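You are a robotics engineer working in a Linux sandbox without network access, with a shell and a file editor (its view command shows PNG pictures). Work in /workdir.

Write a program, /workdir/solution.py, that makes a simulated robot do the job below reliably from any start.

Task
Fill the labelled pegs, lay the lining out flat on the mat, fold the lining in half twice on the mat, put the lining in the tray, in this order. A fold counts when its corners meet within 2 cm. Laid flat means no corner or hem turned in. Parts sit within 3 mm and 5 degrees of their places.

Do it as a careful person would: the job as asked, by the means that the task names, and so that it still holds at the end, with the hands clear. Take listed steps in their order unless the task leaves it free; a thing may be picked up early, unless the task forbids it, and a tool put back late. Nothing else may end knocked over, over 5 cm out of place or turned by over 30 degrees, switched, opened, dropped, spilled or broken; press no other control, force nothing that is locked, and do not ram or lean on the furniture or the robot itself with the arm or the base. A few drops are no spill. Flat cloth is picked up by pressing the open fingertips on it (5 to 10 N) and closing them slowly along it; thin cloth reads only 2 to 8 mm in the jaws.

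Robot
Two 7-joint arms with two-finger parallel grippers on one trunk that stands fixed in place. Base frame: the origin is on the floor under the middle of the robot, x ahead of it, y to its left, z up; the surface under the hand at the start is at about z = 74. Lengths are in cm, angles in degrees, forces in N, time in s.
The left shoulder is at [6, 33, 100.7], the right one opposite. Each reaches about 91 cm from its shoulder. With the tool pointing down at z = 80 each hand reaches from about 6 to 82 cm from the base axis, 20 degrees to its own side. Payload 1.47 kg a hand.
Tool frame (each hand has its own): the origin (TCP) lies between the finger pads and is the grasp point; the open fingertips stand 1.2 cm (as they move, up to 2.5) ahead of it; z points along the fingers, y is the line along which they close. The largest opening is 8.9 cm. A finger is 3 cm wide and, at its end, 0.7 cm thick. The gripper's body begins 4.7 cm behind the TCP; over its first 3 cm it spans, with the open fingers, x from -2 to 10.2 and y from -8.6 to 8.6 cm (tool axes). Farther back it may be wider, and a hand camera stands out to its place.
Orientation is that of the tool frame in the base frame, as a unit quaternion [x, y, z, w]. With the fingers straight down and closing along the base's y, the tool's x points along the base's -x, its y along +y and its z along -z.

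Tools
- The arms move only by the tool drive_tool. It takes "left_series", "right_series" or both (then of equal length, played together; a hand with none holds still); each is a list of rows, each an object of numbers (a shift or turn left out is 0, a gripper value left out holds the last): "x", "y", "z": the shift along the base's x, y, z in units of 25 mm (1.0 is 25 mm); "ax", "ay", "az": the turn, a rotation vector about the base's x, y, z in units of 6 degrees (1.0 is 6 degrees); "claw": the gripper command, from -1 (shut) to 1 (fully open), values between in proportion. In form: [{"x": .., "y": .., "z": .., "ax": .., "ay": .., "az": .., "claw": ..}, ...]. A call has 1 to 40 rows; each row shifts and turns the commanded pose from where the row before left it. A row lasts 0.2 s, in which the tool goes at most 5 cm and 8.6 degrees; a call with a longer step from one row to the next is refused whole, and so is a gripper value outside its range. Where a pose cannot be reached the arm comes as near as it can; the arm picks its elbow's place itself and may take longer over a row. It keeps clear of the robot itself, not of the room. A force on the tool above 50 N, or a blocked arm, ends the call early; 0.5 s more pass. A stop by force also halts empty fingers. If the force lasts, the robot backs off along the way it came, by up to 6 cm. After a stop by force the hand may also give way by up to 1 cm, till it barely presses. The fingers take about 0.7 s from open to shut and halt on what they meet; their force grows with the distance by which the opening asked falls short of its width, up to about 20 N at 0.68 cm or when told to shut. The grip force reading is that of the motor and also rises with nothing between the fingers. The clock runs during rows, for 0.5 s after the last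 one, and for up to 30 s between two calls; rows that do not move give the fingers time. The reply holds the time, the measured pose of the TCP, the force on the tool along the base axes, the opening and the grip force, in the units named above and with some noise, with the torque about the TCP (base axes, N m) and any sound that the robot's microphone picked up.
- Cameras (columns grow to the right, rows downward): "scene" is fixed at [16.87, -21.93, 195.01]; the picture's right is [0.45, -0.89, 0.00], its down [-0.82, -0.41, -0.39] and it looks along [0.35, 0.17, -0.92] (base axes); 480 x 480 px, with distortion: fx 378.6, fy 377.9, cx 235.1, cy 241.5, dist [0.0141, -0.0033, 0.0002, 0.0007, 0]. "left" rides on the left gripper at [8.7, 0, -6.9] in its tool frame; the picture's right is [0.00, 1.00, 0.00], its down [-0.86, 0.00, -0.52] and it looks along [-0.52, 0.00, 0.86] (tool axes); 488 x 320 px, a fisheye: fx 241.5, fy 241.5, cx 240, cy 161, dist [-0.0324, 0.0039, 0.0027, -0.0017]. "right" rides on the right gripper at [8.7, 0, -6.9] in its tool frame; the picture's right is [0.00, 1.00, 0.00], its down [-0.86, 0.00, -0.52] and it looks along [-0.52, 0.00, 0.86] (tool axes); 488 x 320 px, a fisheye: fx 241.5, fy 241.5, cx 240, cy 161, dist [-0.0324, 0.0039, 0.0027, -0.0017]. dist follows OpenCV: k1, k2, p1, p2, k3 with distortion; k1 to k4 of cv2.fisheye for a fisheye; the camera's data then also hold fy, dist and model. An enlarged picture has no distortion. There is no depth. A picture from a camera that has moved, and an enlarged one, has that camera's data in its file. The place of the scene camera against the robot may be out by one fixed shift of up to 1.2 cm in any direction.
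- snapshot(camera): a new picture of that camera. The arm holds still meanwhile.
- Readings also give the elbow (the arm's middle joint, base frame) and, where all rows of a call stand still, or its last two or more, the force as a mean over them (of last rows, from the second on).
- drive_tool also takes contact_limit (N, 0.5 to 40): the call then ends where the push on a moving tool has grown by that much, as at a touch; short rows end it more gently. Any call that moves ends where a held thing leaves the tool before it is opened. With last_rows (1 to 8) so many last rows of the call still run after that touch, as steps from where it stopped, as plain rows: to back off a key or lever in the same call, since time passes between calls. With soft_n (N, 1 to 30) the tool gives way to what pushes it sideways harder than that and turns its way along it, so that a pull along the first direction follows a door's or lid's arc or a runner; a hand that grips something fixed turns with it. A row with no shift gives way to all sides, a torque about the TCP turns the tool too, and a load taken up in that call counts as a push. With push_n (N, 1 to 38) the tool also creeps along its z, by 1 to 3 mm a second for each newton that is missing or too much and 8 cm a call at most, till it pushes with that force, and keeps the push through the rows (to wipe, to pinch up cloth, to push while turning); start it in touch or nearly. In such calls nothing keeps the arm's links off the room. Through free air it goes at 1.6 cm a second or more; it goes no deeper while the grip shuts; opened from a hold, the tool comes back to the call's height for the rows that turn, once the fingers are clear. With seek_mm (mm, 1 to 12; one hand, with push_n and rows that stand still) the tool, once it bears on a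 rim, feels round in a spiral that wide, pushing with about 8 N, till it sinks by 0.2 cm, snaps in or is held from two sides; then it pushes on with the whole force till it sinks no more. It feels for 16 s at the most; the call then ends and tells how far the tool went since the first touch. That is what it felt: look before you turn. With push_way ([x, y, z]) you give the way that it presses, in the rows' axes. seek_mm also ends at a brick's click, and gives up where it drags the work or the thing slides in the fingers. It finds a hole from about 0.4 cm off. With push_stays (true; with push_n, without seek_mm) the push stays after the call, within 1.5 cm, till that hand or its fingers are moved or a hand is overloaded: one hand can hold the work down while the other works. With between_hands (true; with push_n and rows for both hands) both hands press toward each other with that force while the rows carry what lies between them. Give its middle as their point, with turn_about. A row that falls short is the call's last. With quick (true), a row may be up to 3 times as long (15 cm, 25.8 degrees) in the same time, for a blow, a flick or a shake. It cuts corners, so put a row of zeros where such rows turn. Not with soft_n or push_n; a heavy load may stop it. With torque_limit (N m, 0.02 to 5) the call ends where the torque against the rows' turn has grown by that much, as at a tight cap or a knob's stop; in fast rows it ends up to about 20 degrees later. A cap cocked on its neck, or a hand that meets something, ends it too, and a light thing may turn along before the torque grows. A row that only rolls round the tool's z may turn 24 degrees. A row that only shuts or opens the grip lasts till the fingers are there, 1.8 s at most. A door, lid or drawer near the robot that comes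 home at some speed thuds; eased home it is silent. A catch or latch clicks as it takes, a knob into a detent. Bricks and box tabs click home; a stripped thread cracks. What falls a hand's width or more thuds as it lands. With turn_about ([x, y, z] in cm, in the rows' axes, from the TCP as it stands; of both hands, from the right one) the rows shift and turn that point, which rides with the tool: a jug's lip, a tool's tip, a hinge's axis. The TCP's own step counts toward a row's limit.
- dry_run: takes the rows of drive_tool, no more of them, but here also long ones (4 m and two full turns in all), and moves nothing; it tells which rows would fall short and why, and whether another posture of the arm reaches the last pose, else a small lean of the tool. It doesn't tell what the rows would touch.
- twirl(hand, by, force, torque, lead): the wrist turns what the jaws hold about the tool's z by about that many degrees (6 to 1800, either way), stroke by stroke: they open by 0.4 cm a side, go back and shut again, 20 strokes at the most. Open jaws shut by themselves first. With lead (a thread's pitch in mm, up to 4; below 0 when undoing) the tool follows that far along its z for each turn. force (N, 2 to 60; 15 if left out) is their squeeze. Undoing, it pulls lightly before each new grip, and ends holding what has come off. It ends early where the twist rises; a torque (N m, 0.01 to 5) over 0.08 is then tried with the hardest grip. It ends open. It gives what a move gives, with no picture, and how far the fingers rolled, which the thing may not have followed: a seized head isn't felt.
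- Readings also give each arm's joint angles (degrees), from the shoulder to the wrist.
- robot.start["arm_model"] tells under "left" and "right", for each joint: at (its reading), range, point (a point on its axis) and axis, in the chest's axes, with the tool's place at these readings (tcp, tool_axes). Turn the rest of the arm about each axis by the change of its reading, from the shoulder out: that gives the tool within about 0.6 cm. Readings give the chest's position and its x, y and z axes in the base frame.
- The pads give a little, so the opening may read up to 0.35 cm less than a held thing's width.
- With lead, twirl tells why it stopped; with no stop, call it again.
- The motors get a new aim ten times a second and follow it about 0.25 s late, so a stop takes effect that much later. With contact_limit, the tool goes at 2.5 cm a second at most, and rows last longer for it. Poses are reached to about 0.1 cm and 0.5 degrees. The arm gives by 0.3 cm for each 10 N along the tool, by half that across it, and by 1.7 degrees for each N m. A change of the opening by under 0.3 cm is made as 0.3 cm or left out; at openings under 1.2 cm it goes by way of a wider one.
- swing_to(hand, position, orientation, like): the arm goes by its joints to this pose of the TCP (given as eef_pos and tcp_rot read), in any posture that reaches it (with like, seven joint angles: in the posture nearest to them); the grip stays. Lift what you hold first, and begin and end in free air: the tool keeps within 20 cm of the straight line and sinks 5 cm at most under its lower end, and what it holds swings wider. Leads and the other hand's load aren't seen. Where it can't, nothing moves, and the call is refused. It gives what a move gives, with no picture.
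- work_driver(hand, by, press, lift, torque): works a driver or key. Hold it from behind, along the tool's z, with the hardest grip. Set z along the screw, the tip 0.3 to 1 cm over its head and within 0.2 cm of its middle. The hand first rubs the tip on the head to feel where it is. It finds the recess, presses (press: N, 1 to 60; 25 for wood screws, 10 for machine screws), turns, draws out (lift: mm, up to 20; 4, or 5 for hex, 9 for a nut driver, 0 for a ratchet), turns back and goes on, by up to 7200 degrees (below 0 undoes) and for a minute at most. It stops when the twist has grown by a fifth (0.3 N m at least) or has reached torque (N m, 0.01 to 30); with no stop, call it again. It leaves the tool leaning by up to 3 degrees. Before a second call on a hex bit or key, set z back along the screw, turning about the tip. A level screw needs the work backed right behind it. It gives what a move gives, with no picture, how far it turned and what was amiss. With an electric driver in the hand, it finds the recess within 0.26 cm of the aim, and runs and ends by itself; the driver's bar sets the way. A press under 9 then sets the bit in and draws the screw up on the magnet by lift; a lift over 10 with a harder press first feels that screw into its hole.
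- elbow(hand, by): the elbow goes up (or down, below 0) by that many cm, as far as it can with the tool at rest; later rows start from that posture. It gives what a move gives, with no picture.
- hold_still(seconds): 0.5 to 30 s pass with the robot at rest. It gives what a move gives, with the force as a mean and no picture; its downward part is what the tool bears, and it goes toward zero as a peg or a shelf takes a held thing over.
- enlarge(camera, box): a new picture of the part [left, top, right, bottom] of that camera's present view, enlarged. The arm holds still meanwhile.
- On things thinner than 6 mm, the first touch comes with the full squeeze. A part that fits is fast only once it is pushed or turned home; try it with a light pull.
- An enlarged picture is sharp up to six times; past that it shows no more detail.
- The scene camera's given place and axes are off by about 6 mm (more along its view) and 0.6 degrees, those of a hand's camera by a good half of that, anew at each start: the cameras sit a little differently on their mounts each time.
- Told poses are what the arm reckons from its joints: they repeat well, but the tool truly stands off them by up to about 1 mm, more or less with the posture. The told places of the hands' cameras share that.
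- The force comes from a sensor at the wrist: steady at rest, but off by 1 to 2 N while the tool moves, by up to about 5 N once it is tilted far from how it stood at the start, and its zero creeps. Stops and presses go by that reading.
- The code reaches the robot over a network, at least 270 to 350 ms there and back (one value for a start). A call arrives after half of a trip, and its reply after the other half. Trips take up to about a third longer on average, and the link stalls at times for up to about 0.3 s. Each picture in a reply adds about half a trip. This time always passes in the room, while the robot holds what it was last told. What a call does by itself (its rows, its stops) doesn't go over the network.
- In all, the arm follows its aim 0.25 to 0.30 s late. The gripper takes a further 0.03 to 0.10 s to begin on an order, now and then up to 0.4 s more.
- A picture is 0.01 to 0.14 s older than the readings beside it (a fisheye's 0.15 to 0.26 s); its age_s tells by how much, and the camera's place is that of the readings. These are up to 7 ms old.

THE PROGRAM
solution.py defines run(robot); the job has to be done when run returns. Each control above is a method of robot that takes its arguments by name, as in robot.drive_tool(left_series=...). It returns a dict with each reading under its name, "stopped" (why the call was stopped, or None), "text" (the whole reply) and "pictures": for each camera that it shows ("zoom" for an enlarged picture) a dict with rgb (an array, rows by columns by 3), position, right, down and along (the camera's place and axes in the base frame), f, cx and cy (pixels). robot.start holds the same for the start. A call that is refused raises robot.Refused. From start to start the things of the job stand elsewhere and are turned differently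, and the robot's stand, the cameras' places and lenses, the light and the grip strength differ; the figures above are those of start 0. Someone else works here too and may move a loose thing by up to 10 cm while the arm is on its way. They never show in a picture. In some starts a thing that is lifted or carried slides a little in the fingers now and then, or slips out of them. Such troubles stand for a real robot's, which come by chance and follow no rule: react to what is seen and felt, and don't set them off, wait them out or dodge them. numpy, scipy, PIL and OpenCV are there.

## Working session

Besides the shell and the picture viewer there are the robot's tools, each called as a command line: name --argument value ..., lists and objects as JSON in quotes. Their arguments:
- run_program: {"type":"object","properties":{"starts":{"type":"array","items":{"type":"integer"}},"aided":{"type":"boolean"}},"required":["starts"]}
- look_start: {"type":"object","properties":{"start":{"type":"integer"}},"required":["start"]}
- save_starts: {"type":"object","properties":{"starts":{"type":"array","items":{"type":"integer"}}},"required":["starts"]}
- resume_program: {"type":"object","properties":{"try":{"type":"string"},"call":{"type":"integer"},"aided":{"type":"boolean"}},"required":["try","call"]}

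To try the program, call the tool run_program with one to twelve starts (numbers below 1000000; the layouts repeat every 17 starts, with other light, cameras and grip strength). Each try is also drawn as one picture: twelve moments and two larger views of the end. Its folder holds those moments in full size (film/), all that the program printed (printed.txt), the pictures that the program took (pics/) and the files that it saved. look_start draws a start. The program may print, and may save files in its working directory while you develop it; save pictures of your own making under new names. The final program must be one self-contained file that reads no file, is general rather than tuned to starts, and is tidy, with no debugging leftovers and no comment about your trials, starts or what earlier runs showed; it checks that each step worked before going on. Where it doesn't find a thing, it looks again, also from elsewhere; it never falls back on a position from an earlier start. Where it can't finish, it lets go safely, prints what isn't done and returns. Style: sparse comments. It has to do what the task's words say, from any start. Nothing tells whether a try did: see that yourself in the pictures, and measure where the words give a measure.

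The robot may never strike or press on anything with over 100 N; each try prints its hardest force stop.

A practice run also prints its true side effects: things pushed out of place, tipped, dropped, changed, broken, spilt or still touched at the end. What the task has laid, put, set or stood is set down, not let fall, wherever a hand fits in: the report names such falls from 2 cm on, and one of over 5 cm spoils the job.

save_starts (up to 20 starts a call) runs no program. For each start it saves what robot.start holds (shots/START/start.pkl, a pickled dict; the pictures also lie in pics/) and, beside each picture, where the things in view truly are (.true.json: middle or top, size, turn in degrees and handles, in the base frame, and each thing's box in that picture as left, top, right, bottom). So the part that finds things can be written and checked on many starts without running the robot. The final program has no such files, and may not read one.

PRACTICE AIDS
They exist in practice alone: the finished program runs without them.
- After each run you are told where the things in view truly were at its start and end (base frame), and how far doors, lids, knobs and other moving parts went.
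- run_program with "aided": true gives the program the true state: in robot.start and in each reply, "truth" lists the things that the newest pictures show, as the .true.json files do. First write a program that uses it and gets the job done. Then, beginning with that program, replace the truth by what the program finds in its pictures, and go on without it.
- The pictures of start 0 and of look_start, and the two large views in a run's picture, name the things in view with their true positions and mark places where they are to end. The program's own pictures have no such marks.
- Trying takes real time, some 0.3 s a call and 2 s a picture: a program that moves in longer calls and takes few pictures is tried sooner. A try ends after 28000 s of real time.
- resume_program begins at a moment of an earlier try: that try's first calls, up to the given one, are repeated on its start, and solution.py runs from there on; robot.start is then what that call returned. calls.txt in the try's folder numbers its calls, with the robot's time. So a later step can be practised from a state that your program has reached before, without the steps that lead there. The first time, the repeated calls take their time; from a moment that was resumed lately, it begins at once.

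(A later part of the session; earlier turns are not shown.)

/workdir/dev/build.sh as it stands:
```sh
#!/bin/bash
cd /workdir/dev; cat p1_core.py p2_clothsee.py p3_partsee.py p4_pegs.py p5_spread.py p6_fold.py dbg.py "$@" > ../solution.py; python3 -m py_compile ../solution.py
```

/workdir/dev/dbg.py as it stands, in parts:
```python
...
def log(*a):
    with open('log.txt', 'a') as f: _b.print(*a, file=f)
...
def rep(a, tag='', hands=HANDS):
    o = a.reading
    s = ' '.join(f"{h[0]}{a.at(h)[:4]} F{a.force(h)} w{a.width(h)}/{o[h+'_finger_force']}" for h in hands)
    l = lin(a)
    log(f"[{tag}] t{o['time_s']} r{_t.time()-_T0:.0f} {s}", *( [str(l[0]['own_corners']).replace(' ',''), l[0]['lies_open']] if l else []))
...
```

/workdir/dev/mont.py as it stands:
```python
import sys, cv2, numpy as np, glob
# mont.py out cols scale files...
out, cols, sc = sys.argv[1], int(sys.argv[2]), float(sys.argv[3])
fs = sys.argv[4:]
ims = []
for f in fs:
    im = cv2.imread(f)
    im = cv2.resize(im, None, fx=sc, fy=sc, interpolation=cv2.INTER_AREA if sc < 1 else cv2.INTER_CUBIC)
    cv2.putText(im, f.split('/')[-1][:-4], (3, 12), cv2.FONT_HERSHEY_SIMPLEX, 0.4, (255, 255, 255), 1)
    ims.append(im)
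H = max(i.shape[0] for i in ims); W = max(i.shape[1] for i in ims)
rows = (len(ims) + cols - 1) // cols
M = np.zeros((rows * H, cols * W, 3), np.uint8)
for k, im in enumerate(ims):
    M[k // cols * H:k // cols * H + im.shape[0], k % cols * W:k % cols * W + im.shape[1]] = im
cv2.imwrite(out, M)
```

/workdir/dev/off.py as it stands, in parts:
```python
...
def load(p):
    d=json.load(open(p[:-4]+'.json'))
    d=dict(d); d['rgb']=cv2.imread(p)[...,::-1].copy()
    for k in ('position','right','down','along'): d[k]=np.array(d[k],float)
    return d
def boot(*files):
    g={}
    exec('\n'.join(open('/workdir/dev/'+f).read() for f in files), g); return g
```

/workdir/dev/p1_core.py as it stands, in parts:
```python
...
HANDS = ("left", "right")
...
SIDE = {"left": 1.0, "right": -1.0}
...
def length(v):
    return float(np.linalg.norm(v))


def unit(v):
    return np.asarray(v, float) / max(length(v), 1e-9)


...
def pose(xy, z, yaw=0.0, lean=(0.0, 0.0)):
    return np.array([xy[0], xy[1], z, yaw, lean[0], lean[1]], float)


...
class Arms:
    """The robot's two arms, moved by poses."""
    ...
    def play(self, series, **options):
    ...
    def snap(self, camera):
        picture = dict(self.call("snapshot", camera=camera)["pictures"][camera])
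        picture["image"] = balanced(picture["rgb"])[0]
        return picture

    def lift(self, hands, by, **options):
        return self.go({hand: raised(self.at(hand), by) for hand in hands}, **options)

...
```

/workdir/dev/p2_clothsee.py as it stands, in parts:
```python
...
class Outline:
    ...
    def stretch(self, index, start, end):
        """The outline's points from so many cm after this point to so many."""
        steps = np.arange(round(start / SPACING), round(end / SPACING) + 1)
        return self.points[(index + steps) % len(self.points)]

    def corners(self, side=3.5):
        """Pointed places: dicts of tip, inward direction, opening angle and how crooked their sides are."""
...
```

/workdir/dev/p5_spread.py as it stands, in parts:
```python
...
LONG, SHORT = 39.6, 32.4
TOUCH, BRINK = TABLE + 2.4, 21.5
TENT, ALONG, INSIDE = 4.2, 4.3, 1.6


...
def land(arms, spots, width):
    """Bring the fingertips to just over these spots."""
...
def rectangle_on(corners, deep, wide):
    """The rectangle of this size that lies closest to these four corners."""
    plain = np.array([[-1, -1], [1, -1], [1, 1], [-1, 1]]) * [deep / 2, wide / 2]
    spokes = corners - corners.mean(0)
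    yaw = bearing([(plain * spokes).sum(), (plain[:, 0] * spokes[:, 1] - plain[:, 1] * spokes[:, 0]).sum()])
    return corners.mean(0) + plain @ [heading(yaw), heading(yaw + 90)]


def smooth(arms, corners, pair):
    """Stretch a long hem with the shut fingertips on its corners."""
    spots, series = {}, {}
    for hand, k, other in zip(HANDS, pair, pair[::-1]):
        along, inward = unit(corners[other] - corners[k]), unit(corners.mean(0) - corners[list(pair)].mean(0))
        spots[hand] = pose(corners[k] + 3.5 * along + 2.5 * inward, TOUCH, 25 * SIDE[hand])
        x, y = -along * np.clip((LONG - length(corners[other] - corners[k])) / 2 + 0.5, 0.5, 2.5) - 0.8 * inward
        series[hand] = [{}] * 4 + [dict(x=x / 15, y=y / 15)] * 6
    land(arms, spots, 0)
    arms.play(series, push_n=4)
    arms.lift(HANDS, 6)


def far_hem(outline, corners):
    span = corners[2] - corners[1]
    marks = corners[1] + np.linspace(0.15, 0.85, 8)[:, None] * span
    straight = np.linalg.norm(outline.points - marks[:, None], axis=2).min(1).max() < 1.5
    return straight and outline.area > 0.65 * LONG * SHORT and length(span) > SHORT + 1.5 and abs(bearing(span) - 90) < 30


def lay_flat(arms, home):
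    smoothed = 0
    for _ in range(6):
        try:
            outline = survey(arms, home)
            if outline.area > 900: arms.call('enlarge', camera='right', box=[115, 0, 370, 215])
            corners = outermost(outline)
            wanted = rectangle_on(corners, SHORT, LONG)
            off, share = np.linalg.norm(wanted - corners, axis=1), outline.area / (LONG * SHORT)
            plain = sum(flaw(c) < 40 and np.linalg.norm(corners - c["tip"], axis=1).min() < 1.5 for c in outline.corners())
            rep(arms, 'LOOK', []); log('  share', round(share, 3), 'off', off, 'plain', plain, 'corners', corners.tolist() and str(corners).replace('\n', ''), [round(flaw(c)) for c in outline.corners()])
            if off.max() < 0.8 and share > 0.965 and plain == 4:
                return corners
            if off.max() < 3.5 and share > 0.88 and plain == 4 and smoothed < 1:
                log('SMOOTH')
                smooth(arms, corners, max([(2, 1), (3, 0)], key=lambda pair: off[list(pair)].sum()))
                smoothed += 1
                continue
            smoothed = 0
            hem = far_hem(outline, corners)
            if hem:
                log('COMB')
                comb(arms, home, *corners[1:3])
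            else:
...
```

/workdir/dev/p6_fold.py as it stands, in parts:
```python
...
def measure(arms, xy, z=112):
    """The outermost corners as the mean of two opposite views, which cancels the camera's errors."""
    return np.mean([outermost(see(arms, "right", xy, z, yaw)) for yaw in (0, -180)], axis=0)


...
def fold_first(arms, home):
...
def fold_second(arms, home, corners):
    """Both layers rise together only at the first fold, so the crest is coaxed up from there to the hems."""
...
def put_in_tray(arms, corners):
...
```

View /workdir/tmp/m.png

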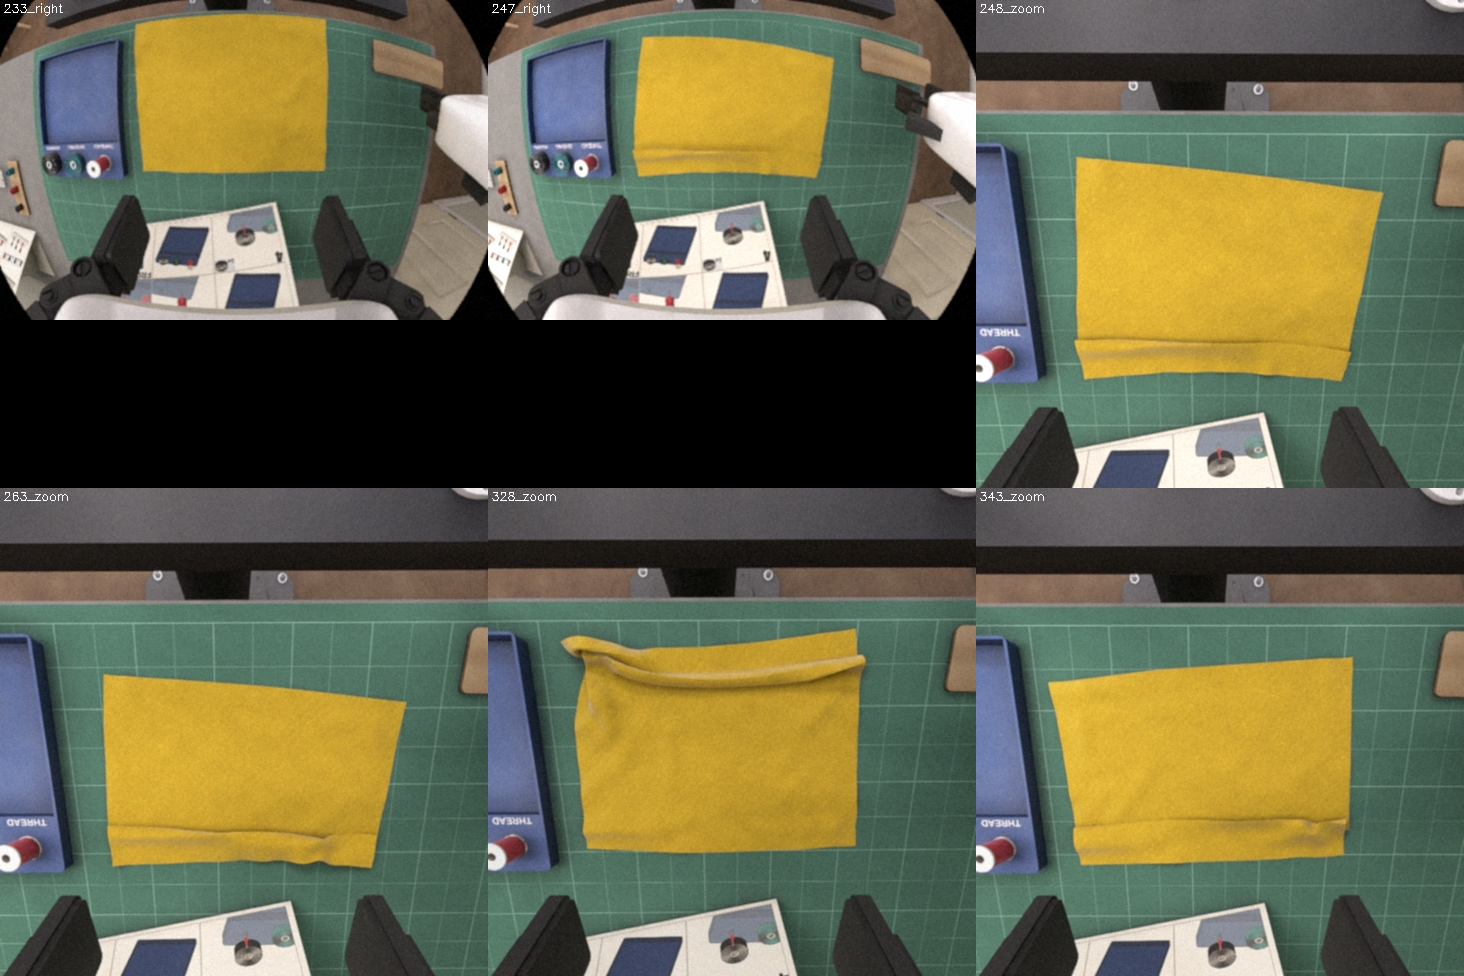

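```bash
cd /workdir; sed -n '190,212p' runs/050_start4/calls.txt; python3 - <<'E'
import re
s=open('dev/p5_spread.py').read()
a=s.index('def smooth('); b=s.index('def far_hem(')
new='''def stretch(arms, home, corners):
    """Press on the two corners that lie too close together by the most, and draw them to their places."""
    wanted = home + SQUARE * [SHORT / 2, LONG / 2]
    pair = max([(2, 0), (3, 1), (2, 1), (3, 0)],
               key=lambda p: length(wanted[p[0]] - wanted[p[1]]) - length(corners[p[0]] - corners[p[1]]))
    spots, series = {}, {}
    for hand, k, other in zip(HANDS, pair, pair[::-1]):
        inward = 2.2 * unit(corners[3 - k] - corners[k]) + 1.1 * unit(corners[k ^ 1] - corners[k])
        spots[hand] = pose(corners[k] + inward, TOUCH, 90 + 180 * SIDE[hand])
        x, y = wanted[k] - corners[k] + 0.5 * unit(wanted[k] - wanted[other])
        count = 12
        series[hand] = [{}] * 4 + [dict(x=x / 2.5 / count, y=y / 2.5 / count)] * count
    log('pair', pair)
    land(arms, spots, 0)
    arms.play(series, push_n=4)
    rep(arms, 'stretched')
    arms.lift(HANDS, 6)


'''
s=s[:a]+new+s[b:]
s=s.replace("TENT, ALONG, INSIDE = 4.2, 4.3, 1.6","TENT, ALONG, INSIDE = 4.2, 4.3, 1.6\nSQUARE = np.array([[-1, -1], [1, -1], [1, 1], [-1, 1]])")
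s=s.replace("plain = np.array([[-1, -1], [1, -1], [1, 1], [-1, 1]]) * [deep / 2, wide / 2]","plain = SQUARE * [deep / 2, wide / 2]")
s=s.replace('''            if off.max() < 3.5 and share > 0.88 and plain == 4 and smoothed < 1:
                log('SMOOTH')
                smooth(arms, corners, max([(2, 1), (3, 0)], key=lambda pair: off[list(pair)].sum()))''','''            if off.max() < 5.5 and share > 0.72 and plain == 4 and smoothed < 3:
                log('SMOOTH')
                stretch(arms, home, corners)''')
open('dev/p5_spread.py','w').write(s)
E
cat > dev/e33.py <<'E'
def run(robot):
    a = Arms(robot)
    home = np.array([40.0, 4.5])
    try:
        log('CLOTH', a.reading['time_s'])
        lay_flat(a, home)
        put_in_tray(a, fold_second(a, home, fold_first(a, home)))
    except Failed as e:
        log('FAILED', e)
        print('FAILED', e)
        a.snap('scene')
    print(a.reading['time_s'], round(_t.time()-_T0))
E
sed -i 's/for _ in range(6):\n        try/XX/' dev/p5_spread.py; sed -i 's/^    for _ in range(6):$/    for _ in range(4):/' dev/p5_spread.py; dev/build.sh e33.py
```

```text
190 391.5 s drive_tool
191 391.8 s snapshot
192 397.5 s drive_tool
193 397.9 s snapshot
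194 406.6 s drive_tool
195 408.5 s drive_tool
196 417.0 s drive_tool
197 418.5 s drive_tool
198 422.8 s drive_tool
199 424.9 s drive_tool
200 429.4 s drive_tool
201 433.1 s drive_tool
202 436.4 s drive_tool
203 437.8 s drive_tool
204 445.4 s drive_tool
205 445.7 s snapshot
206 446.3 s enlarge
207 454.8 s drive_tool
208 456.8 s drive_tool
209 461.5 s drive_tool
210 462.8 s drive_tool
211 467.5 s drive_tool
212 469.6 s drive_tool
```

resume_program --try "050_start4" --call 203 --aided true

```text
start 4: the program ran to its end; ended at 559 s after 35 calls; force stops 0; side effects: none; picture: runs/051_start4/film.png
truly, at the start (base frame, cm): spool of red thread middle [26.7, 31.0, 77.3], turned 154.0 degrees; roll of teal binding middle [32.2, 24.8, 75.8], turned 177.0 degrees; roll of black webbing middle [35.0, 35.3, 75.8], turned -101.0 degrees; lining middle [48.8, 28.2, 76.0], its own corners [[46.3, 34.2, 74.1], [39.2, 22.3, 75.5], [59.5, 27.4, 74.1], [50.2, 40.6, 74.1]], 27% lying open; mat top [54.5, 2.0, 74.0], turned -90.0 degrees; tray top [37.7, -32.0, 74.5], turned -90.0 degrees; trimmings board middle [30.0, 35.5, 74.4], turned -90.0 degrees; tray middle [41.5, -32.0, 76.5], turned -90.0 degrees; leaflet middle [75.9, -5.5, 87.3], turned -78.0 degrees
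truly, at the end (base frame, cm): spool of red thread middle [52.8, -23.9, 79.3], turned 155.0 degrees; roll of teal binding middle [52.9, -32.1, 77.8], turned -176.0 degrees; roll of black webbing middle [52.8, -40.3, 78.0], turned -99.0 degrees; lining middle [44.1, 6.0, 74.2], its own corners [[31.2, 27.0, 74.1], [26.7, -12.4, 74.1], [56.9, -14.3, 74.5], [57.2, 24.9, 74.1]], 86% lying open; mat top [54.5, 2.0, 74.0], turned -90.0 degrees; tray top [37.7, -32.0, 74.5], turned -90.0 degrees; tray middle [41.5, -32.0, 76.5], turned -90.0 degrees; leaflet middle [75.9, -5.5, 87.3], turned -78.0 degrees; trimmings board middle [29.4, 46.1, 74.4], turned -91.0 degrees
FAILED the lining does not lie flat
558.5 299
```

```bash
cd /workdir; cat runs/051_start4/log.txt | cut -c1-260; python3 dev/mont.py tmp/m.png 3 1 runs/051_start4/pics/*zoom.png
```

```text
CLOTH 437.8
[LOOK] t445.6 r117  [[31.2,27.3,74.1],[27.2,-12.0,74.1],[56.8,-13.9,74.4],[57.2,24.6,74.1]] 0.84
  share 0.841 off [1.9 1.4 3.7 3.1] plain 4 corners [[ 26.9 -12.7] [ 56.1 -14.8] [ 56.5  23.6] [ 30.9  26.3]] [11, 78, 17, 13, 5]
SMOOTH
pair (2, 0)
[stretched] t461.3 r140 l[ 55.3  22.6  76.5 270. ] F[ 0.1 -0.6  2.9] w0.0/22.3 r[ 24.9 -13.4  76.6 -90.1] F[1.3 1.  4.5] w0.0/23.1 [[27.1,23.8,74.2],[24.0,-14.8,74.0],[56.6,-14.1,74.5],[57.1,25.6,74.1]] 0.93
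[LOOK] t470.4 r151  [[27.0,23.8,74.2],[24.3,-14.7,74.1],[56.6,-14.1,74.4],[56.8,25.4,74.1]] 0.92
  share 0.921 off [0.4 1.2 1.1 2.5] plain 4 corners [[ 24.  -15.2] [ 56.1 -14.7] [ 56.2  24.4] [ 26.8  22.8]] [9, 6, 9, 91, 6]
SMOOTH
pair (3, 1)
   !! 486.8 stopped in row 16 (left hand): the arm was blocked; the commanded pose is now the measured one
[stretched] t486.8 r170 l[ 27.4  19.4  77.6 269.6] F[0.1 0.7 0.2] w0.0/23.0 r[ 55.5 -13.3  76.6 -90.3] F[-0.1  0.2  0.7] w0.0/23.0 [[26.2,24.1,74.1],[24.4,-14.6,74.1],[57.1,-14.9,74.1],[57.9,24.9,74.1]] 0.97
[LOOK] t496.0 r182  [[26.2,24.1,74.1],[24.4,-14.6,74.1],[57.0,-14.8,74.5],[57.9,24.9,74.1]] 0.96
  share 0.962 off [0.4 0.6 0.4 1.4] plain 4 corners [[ 24.1 -15.3] [ 56.5 -15.5] [ 57.2  23.9] [ 26.   23.2]] [10, 6, 10, 6]
SMOOTH
pair (3, 1)
   !! 512.4 stopped in row 16 (left hand): the arm was blocked; the commanded pose is now the measured one
[stretched] t512.4 r201 l[ 27.1  19.9  77.2 269.8] F[0.4 0.3 0.1] w0.0/22.9 r[ 55.6 -13.4  76.6 -89.9] F[-0.4  0.5  1.1] w0.0/23.2 [[26.0,24.2,74.1],[24.4,-14.7,74.1],[57.2,-14.9,74.1],[58.0,24.8,74.1]] 0.97
[LOOK] t522.8 r214  [[26.0,24.2,74.1],[24.4,-14.6,74.1],[57.0,-14.8,74.5],[58.0,24.8,74.1]] 0.97
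  share 0.971 off [0.4 0.5 0.2 1.1] plain 4 corners [[ 24.1 -15.1] [ 56.5 -15.6] [ 57.4  23.7] [ 25.7  23.2]] [8, 11, 10, 5]
COMB
[pinched] t539.0 r237 l[ 52.3  19.8  79.1 268.7] F[0.2 0.5 0.2] w0.19/24.1 r[ 51.5 -11.4  79.  -91.3] F[-0.2 -0.1 -0.3] w0.26/27.9 [[27.7,24.5,74.1],[26.1,-14.8,74.1],[53.7,-14.8,74.5],[54.9,24.8,74.1]] 0.84
[hang] t543.7 r252 l[ 19.1  20.1 106.  269.7] F[0.3 0.6 0.2] w0.19/24.8 r[ 19.1 -11.2 106.  -90. ] F[-0.1  0.1 -0.2] w0.26/27.5 [[17.8,23.4,77.2],[18.3,-14.5,77.3],[20.7,-14.2,100.5],[19.9,25.1,100.1]] 0.13
[low] t545.8 r259 l[ 19.   20.2  89.9 270.2] F[0.2 0.9 0. ] w0.19/24.2 r[ 19.  -11.1  90.  -89.8] F[-0.3  0.1 -0.3] w0.26/28.2 [[19.5,23.6,61.1],[20.4,-14.7,61.4],[20.8,-14.1,84.6],[20.0,25.1,84.1]] 0.08
[drawn] t550.1 r273 l[ 49.2  20.   81.3 270.1] F[0.1 0.3 0.3] w0.19/24.6 r[ 49.2 -11.1  81.5 -90.2] F[-0.2  0.1 -0.4] w0.26/27.6 [[24.6,24.6,74.1],[24.5,-14.8,74.1],[50.6,-14.1,75.9],[50.1,24.9,75.5]] 0.79
[touched] t553.9 r286 l[ 46.7  20.1  77.1 269.8] F[0.  0.6 0.4] w0.19/24.3 r[ 46.7 -11.1  77.  -90.4] F[ 0.1 -0.2  0. ] w0.26/27.8 [[25.7,24.8,74.1],[25.7,-14.7,74.1],[50.0,-14.3,74.5],[50.1,25.1,74.1]] 0.76
[released] t558.5 r298  [[31.2,27.0,74.1],[26.7,-12.4,74.1],[56.9,-14.3,74.5],[57.2,24.9,74.1]] 0.86
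FAILED the lining does not lie flat
```

View /workdir/tmp/m.png

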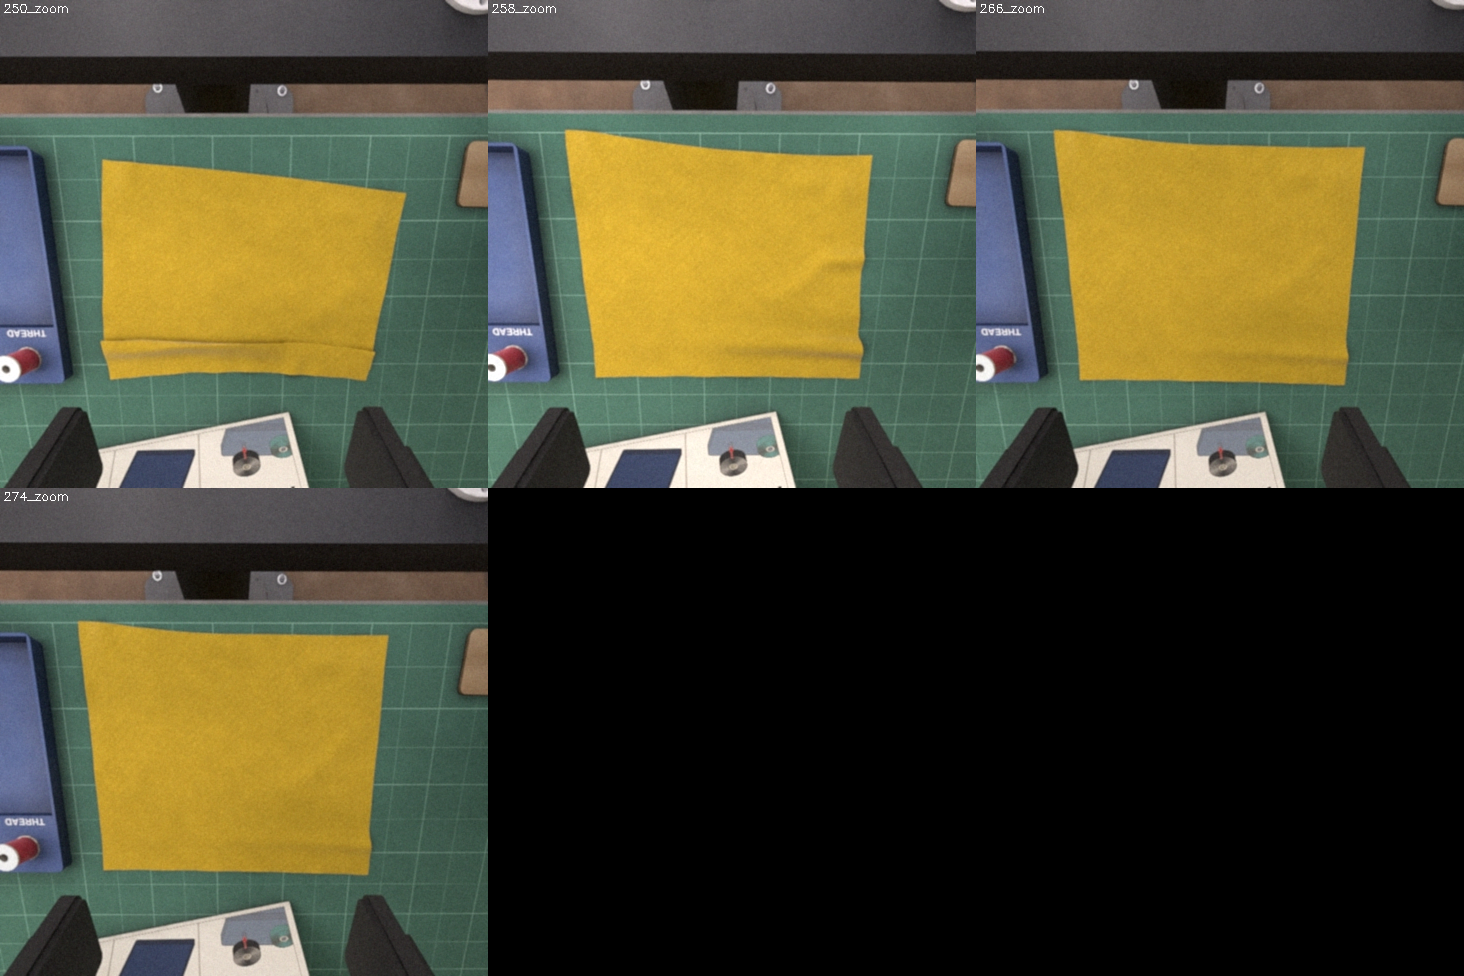

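```bash
cd /workdir; sed -i 's/spots\[hand\] = pose(corners\[k\] + inward, TOUCH, 90 + 180 \* SIDE\[hand\])/spots[hand] = pose(corners[k] + inward, TOUCH, 90 * SIDE[hand])/' dev/p5_spread.py
cat > dev/e34.py <<'E'
def run(robot):
    a = Arms(robot)
    home = np.array([40.0, 4.5])
    try:
        log('CLOTH', a.reading['time_s'])
        put_in_tray(a, fold_second(a, home, measure(a, home + [-1.5, 0], 106)))
    except Failed as e:
        log('FAILED', e)
        print('FAILED', e)
        a.snap('scene')
    print(a.reading['time_s'], round(_t.time()-_T0))
E
dev/build.sh e34.py
```

```text
(no output)
```

resume_program --try "049_start4" --call 203 --aided true

```text
start 4: the program ran to its end; ended at 503 s after 30 calls; force stops 0; side effects: bundle lining is still touched; picture: runs/052_start4/film.png
truly, at the start (base frame, cm): spool of red thread middle [26.7, 31.0, 77.3], turned 154.0 degrees; roll of teal binding middle [32.2, 24.8, 75.8], turned 177.0 degrees; roll of black webbing middle [35.0, 35.3, 75.8], turned -101.0 degrees; lining middle [48.8, 28.2, 76.0], its own corners [[46.3, 34.2, 74.1], [39.2, 22.3, 75.5], [59.5, 27.4, 74.1], [50.2, 40.6, 74.1]], 27% lying open; mat top [54.5, 2.0, 74.0], turned -90.0 degrees; tray top [37.7, -32.0, 74.5], turned -90.0 degrees; trimmings board middle [30.0, 35.5, 74.4], turned -90.0 degrees; tray middle [41.5, -32.0, 76.5], turned -90.0 degrees; leaflet middle [75.9, -5.5, 87.3], turned -78.0 degrees
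truly, at the end (base frame, cm): spool of red thread middle [52.8, -23.9, 79.3], turned 155.0 degrees; roll of teal binding middle [52.9, -32.1, 77.8], turned -176.0 degrees; roll of black webbing middle [52.8, -40.3, 78.0], turned -99.0 degrees; lining middle [41.5, 4.1, 75.9], its own corners [[34.0, 14.0, 74.1], [35.2, 10.5, 74.1], [41.2, 16.3, 74.3], [39.1, 16.8, 74.3]], 25% lying open; mat top [54.5, 2.0, 74.0], turned -90.0 degrees; tray top [37.7, -32.0, 74.5], turned -90.0 degrees; tray middle [41.5, -32.0, 76.5], turned -90.0 degrees; leaflet middle [75.9, -5.5, 87.3], turned -78.0 degrees
FAILED the lining cannot be carried there
502.6 267
```

```bash
cd /workdir; cat runs/052_start4/log.txt | cut -c1-260; ls runs/052_start4/pics runs/052_start4/film; sed -n '203,$p' runs/052_start4/calls.txt | tr '\n' ';'
```

```text
CLOTH 434.4
[zip] t462.4 r137 r[  44.7    3.6   79.2 -180.7] F[-0.1 -0.3 -0.4] w4.42/0.1 [[32.0,23.5,74.2],[32.3,-15.8,74.3],[32.7,-15.8,74.1],[32.2,23.6,74.1]] 0.49
[zip] t472.3 r163 r[  40.5    3.6   79.2 -180.5] F[-0.1  0.  -0.2] w4.42/0.0 [[32.3,23.0,74.2],[33.0,-15.7,74.3],[33.3,-15.7,74.1],[32.4,23.1,74.1]] 0.49
[zip] t482.0 r186 r[  36.1    3.8   79.3 -180.7] F[0.1 0.3 0. ] w4.42/0.1 [[32.4,22.0,74.3],[33.1,-14.5,74.3],[33.4,-14.7,74.1],[32.5,22.3,74.1]] 0.46
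[pinched] t494.1 r223 l[33.3  3.9 79.  -0.7] F[0.5 0.4 0. ] w1.12/26.5 r[  44.9    3.6   79.  -180.8] F[ 0.1  0.  -0.1] w0.38/17.4 [[33.7,20.4,74.3],[34.5,-13.2,74.3],[34.8,-13.4,74.1],[34.3,21.2,74.1]] 0.41
[up] t498.1 r243 l[34.1 19.2 96.5  0.6] F[0.2 0.8 0.1] w1.12/26.1 r[  45.8   19.3   96.5 -179.5] F[-0.1  0.  -0.6] w0.38/16.8 [[33.6,20.9,77.6],[36.1,17.4,76.4],[40.6,20.4,74.3],[39.0,21.0,74.1]] 0.07
   !! 502.6 left hand out of reach, approached as far as the arm can: row 15 (row 15: the arm would meet the other arm; short by 1.5 cm and 3.0 degrees)
FAILED the lining cannot be carried there
runs/052_start4/film:
00_391s.png
01_416s.png
02_416s.png
03_440s.png
04_440s.png
05_464s.png
06_464s.png
07_488s.png
08_488s.png
09_503s.png
10_503s.png
11_503s.png

runs/052_start4/pics:
246_right.json
246_right.png
249_right.json
249_right.png
251_right.json
251_right.png
279_scene.json
279_scene.png
203 434.4 s snapshot;204 440.2 s drive_tool;205 440.5 s snapshot;206 446.3 s drive_tool;207 446.6 s snapshot;208 449.6 s drive_tool;209 451.3 s drive_tool;210 458.6 s drive_tool;211 459.7 s drive_tool;212 461.2 s drive_tool;213 462.4 s drive_tool;214 463.7 s drive_tool;215 465.6 s drive_tool;216 468.3 s drive_tool;217 469.4 s drive_tool;218 471.2 s drive_tool;219 472.3 s drive_tool;220 473.6 s drive_tool;221 475.4 s drive_tool;222 478.2 s drive_tool;223 479.3 s drive_tool;224 480.8 s drive_tool;225 482.0 s drive_tool;226 483.6 s drive_tool;227 486.3 s drive_tool;228 488.3 s drive_tool;229 492.7 s drive_tool;230 494.1 s drive_tool;231 498.1 s drive_tool;232 502.6 s drive_tool;233 503.0 s snapshot;
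```

View /workdir/runs/052_start4/film.png

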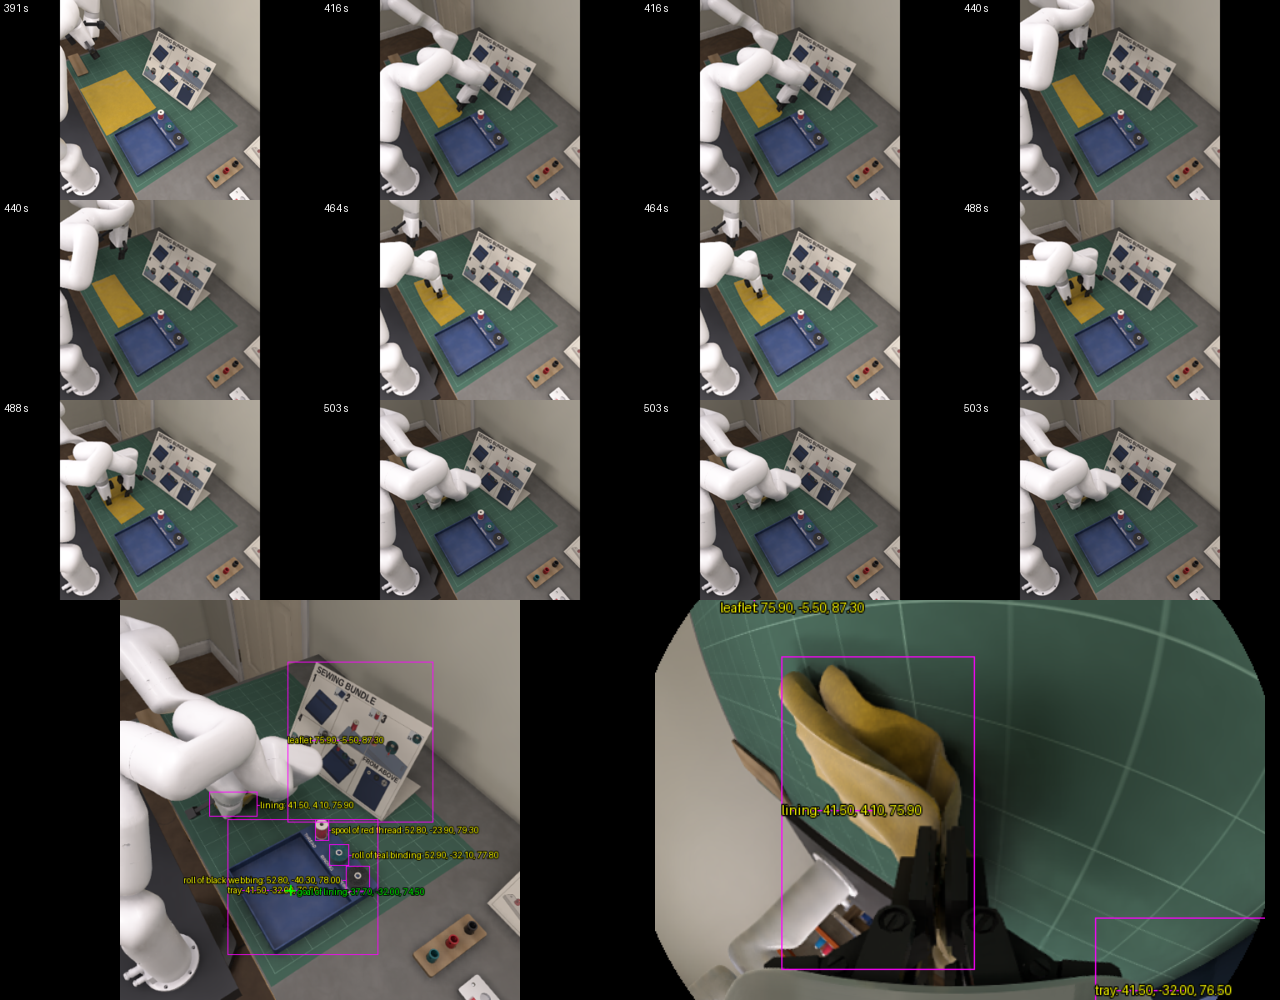

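```bash
cd /workdir; ls shots | tr '\n' ' '; ls runs/049_start0/pics | head -20; cat dev/off.py; for s in 0 1 3 4 5 7 8 9 11 12; do ls runs/049_start$s/pics/*_left.png | sed -n 2p; done
```

```text
0 1 10 11 12 13 14 15 16 2 3 4 5 6 7 8 9 000_left.json
000_left.png
000_right.json
000_right.png
000_scene.json
000_scene.png
002_right.json
002_right.png
005_left.json
005_left.png
007_left.json
007_left.png
022_right.json
022_right.png
039_right.json
039_right.png
041_left.json
041_left.png
043_right.json
043_right.png
import json, glob, sys, os, numpy as np, cv2
np.set_printoptions(precision=2, suppress=True, linewidth=170)
def load(p):
    d=json.load(open(p[:-4]+'.json'))
    d=dict(d); d['rgb']=cv2.imread(p)[...,::-1].copy()
    for k in ('position','right','down','along'): d[k]=np.array(d[k],float)
    return d
def boot(*files):
    g={}
    exec('\n'.join(open('/workdir/dev/'+f).read() for f in files), g); return g
runs/049_start0/pics/005_left.png
runs/049_start1/pics/004_left.png
runs/049_start3/pics/005_left.png
runs/049_start4/pics/004_left.png
runs/049_start5/pics/004_left.png
runs/049_start7/pics/004_left.png
runs/049_start8/pics/004_left.png
runs/049_start9/pics/006_left.png
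runs/049_start11/pics/004_left.png
runs/049_start12/pics/004_left.png
```

```bash
cd /workdir; cat > tmp/plan17.py <<'E'
import sys; sys.path.insert(0,'/workdir/dev')
from off import *
g=boot('p1_core.py')
ims=[]
for s in range(17):
    p=load(f'/workdir/shots/{s}/pics/000_left.png')
    xs=np.arange(10,100,0.3); ys=np.arange(90,-10,-0.3)
    G=np.stack(np.meshgrid(xs[::-1],ys,indexing='ij'),-1)
    sp=g['project'](p,np.dstack([G,np.full(G.shape[:2],74.)])).astype(np.float32)
    im=cv2.remap(p['rgb'],sp[...,0],sp[...,1],cv2.INTER_LINEAR)[...,::-1].copy()
    for y in range(0,90,10):
        c=int((90-y)/0.3); cv2.line(im,(c,0),(c,8),(0,0,255),1); cv2.putText(im,str(y),(c-8,20),0,0.35,(0,0,255),1)
    for x in range(20,100,10):
        r=int((100-x)/0.3); cv2.line(im,(0,r),(8,r),(0,0,255),1); cv2.putText(im,str(x),(10,r+3),0,0.35,(0,0,255),1)
    cv2.putText(im,str(s),(150,290),0,0.7,(255,255,255),2)
    ims.append(im)
while len(ims)%5: ims.append(ims[0]*0)
cv2.imwrite('/workdir/tmp/m.png',np.vstack([np.hstack(ims[i:i+5]) for i in range(0,len(ims),5)]))
E
python3 tmp/plan17.py
```

```text
(no output)
```

View /workdir/tmp/m.png

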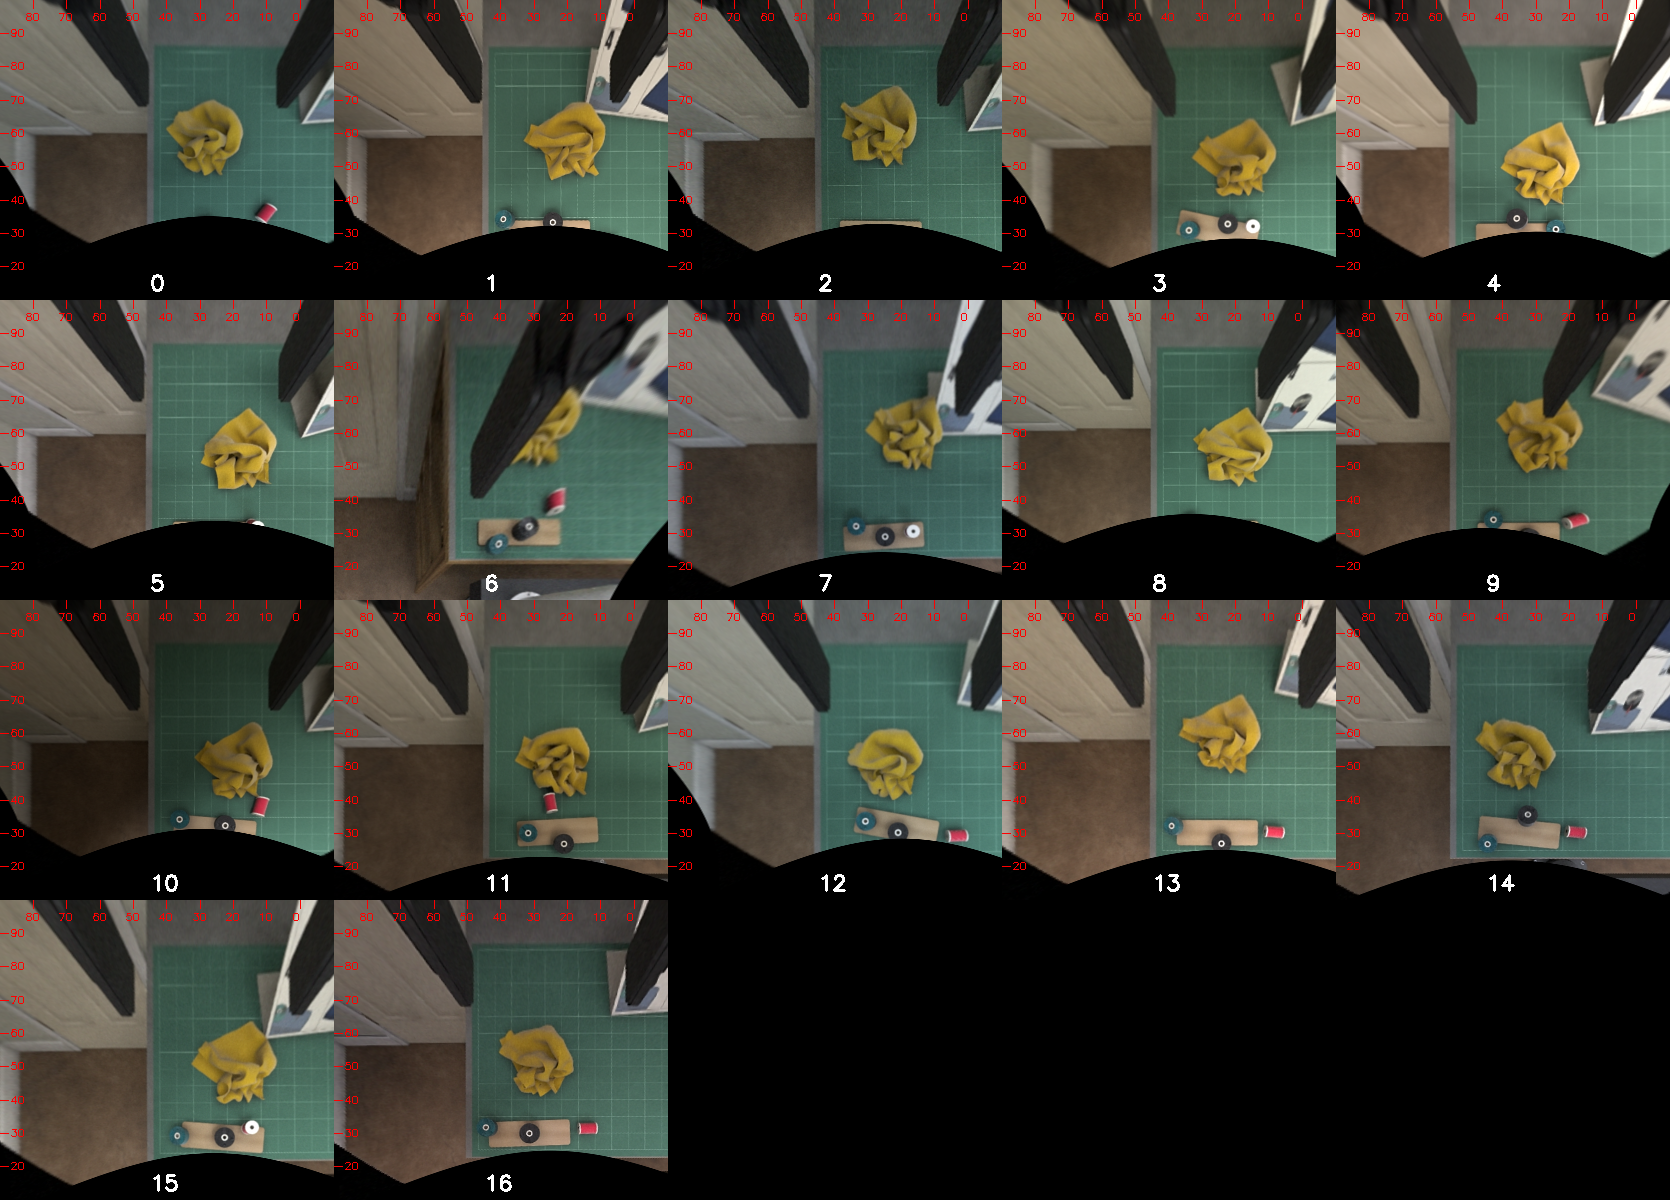

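```bash
cd /workdir; python3 - <<'E'
import json
for t in json.load(open('/workdir/shots/6/pics/000_left.true.json')):
    print({k:v for k,v in t.items() if k in('name','size','top','middle')})
E
cat > tmp/rim.py <<'E'
import sys; sys.path.insert(0,'/workdir/dev')
from off import *
g=boot('p1_core.py')
ims=[]
for s in range(17):
    p=load(f'/workdir/shots/{s}/pics/000_left.png')
    tr=json.load(open(f'/workdir/shots/{s}/pics/000_left.true.json'))
    m=[t for t in tr if t['name']=='mat'][0]; y0=m['top'][1]
    im=g['balanced'](p['rgb'])[0]
    ys=np.arange(y0+48,y0+58,0.1); xs=np.arange(40,48,0.3)
    G=np.stack(np.meshgrid(xs,ys,indexing='ij'),-1)
    sp=g['project'](p,np.dstack([G,np.full(G.shape[:2],74.)])).astype(np.float32)
    v=cv2.remap(im,sp[...,0],sp[...,1],cv2.INTER_LINEAR).mean(0)
    gr=v[:,1]-v[:,0]; br=v[:,0]-v[:,2]
    a=np.argmin(np.gradient(gr)[:45]); b=a+8+np.argmax(np.gradient(br)[a+8:])
    print(s,y0,p['position'],'mat',round(ys[a]-y0,1),'table',round(ys[b]-y0,1),v[5],v[(a+b)//2],v[-3])
E
python3 tmp/rim.py
```

```text
Traceback (most recent call last):
  File "<stdin>", line 3, in <module>
AttributeError: 'str' object has no attribute 'items'
Traceback (most recent call last):
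  File "/workdir/tmp/rim.py", line 8, in <module>
    m=[t for t in tr if t['name']=='mat'][0]; y0=m['top'][1]
                        ~^^^^^^^^
TypeError: string indices must be integers, not 'str'
```

```bash
cd /workdir; head -c 900 shots/6/pics/000_left.true.json; echo; python3 - <<'E'
import json
d=json.load(open('/workdir/shots/6/pics/000_left.true.json'))
print(d.keys())
k=[k for k in d if isinstance(d[k],list)][0]
for t in d[k]: print({k:v for k,v in t.items() if k in('name','size','top','middle')})
s=open('/workdir/tmp/rim.py').read().replace("m=[t for t in tr if",f"m=[t for t in tr['{k}'] if")
open('/workdir/tmp/rim.py','w').write(s)
E
python3 tmp/rim.py
```

```text
{"time_s": 0.0, "things": [{"name": "spool of red thread", "centre": [37.8, 26.0, 75.7], "size": [3.4, 3.4, 5.0], "yaw": -92.0, "tilt": 90, "foot_top_z": [73.3, 78.1], "box": [55, 180, 73, 204]}, {"name": "roll of teal binding", "centre": [25.8, 43.0, 75.7], "size": [5.2, 5.2, 2.0], "yaw": 131.0, "tilt": 17, "foot_top_z": [73.7, 77.7], "box": [88, 136, 113, 163]}, {"name": "roll of black webbing", "centre": [30.0, 35.1, 76.0], "size": [5.6, 5.6, 2.5], "yaw": -90.0, "tilt": 0, "foot_top_z": [74.8, 77.3], "box": [66, 154, 90, 180]}, {"name": "lining", "centre": [58.8, 32.3, 75.9], "corners": [[50.3, 38.3, 75.3], [60.5, 21.2, 74.3], [70.6, 31.1, 74.4], [62.1, 45.9, 74.1]], "top_z": 81.0, "own_corners": [[55.2, 38.2, 74.1], [50.4, 25.2, 75.8], [68.1, 31.6, 74.1], [62.1, 45.9, 74.1]], "lies_open": 0.25, "box": [77, 220, 119, 268]}, {"name": "mat", "top": [54.5, 2.0, 74.0], "size": [104.0, 64.
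dict_keys(['time_s', 'things'])
{'name': 'spool of red thread', 'size': [3.4, 3.4, 5.0]}
{'name': 'roll of teal binding', 'size': [5.2, 5.2, 2.0]}
{'name': 'roll of black webbing', 'size': [5.6, 5.6, 2.5]}
{'name': 'lining'}
{'name': 'mat', 'top': [54.5, 2.0, 74.0], 'size': [104.0, 64.0]}
{'name': 'tray', 'top': [37.7, -32.0, 74.5], 'size': [24.0, 21.3]}
{'name': 'leaflet', 'size': [42.0, 19.3, 26.5]}
{'name': 'tray', 'size': [25.0, 30.0, 5.0]}
0 -8.0 [ 39.41  27.34 107.12] mat 52.0 table 54.1 [61.74 91.81 79.58] [97.19 95.59 93.39] [77.9  63.55 51.28]
1 -8.0 [ 36.91  25.41 110.18] mat 51.8 table 53.7 [67.25 98.96 85.09] [106.96 105.28 101.77] [84.13 68.13 54.55]
2 -8.0 [ 37.31  26.95 108.23] mat 52.1 table 54.1 [58.86 85.91 73.54] [93.61 89.89 86.51] [75.88 61.14 49.81]
3 -8.0 [ 33.05  19.74 109.25] mat 51.5 table 53.4 [56.18 83.81 70.88] [88.33 88.5  84.35] [70.98 56.98 41.77]
4 2.0 [ 34.77  29.61 105.96] mat 52.3 table 54.3 [56.73 84.98 72.44] [87.49 87.65 84.01] [78.76 64.48 49.92]
5 -8.0 [ 38.16  25.86 108.33] mat 52.4 table 54.4 [62.99 92.54 79.41] [94.58 92.14 88.28] [74.51 60.77 48.76]
6 2.0 [  4.93  72.26 114.65] mat 51.7 table 53.6 [66.49 98.78 85.  ] [105.13 103.7  100.24] [40.73 31.51 20.27]
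7 -8.0 [ 30.01  25.82 116.61] mat 51.5 table 53.5 [62.07 92.42 78.73] [95.11 93.29 89.63] [70.86 57.18 44.25]
8 -8.0 [ 40.32  33.55 109.45] mat 51.7 table 53.6 [ 70.87 104.18  89.43] [109.42 107.71 104.01] [83.32 68.34 55.51]
9 2.0 [ 35.97  45.73 107.35] mat 52.1 table 54.1 [ 70.84 103.48  89.26] [110.13 107.35 103.89] [81.75 65.24 51.73]
10 -8.0 [ 35.73  29.98 107.66] mat 51.8 table 53.7 [54.49 82.23 67.4 ] [87.98 84.98 79.69] [52.22 38.39 24.83]
11 -8.0 [ 28.52  27.76 116.64] mat 51.5 table 53.4 [64.94 96.15 82.31] [103.21 100.51  96.98] [63.19 50.29 38.77]
12 -8.0 [ 33.06  20.09 109.34] mat 52.4 table 54.4 [61.6  91.42 78.94] [97.85 96.23 92.88] [84.27 68.1  53.96]
13 -8.0 [ 30.51  24.86 116.44] mat 51.8 table 53.8 [62.56 92.68 79.59] [95.72 94.98 91.99] [74.21 60.61 47.6 ]
14 2.0 [ 27.49  37.72 116.65] mat 52.0 table 54.0 [68.1  99.88 86.  ] [109.86 107.38 103.87] [75.39 59.58 45.91]
15 -8.0 [ 29.34  26.06 113.3 ] mat 52.1 table 54.1 [65.25 96.21 82.64] [102.89 101.05  97.41] [81.99 66.28 51.52]
16 -3.0 [ 30.09  25.34 114.92] mat 51.7 table 53.7 [62.09 91.16 78.42] [96.95 94.19 91.65] [80.89 64.82 51.74]
```

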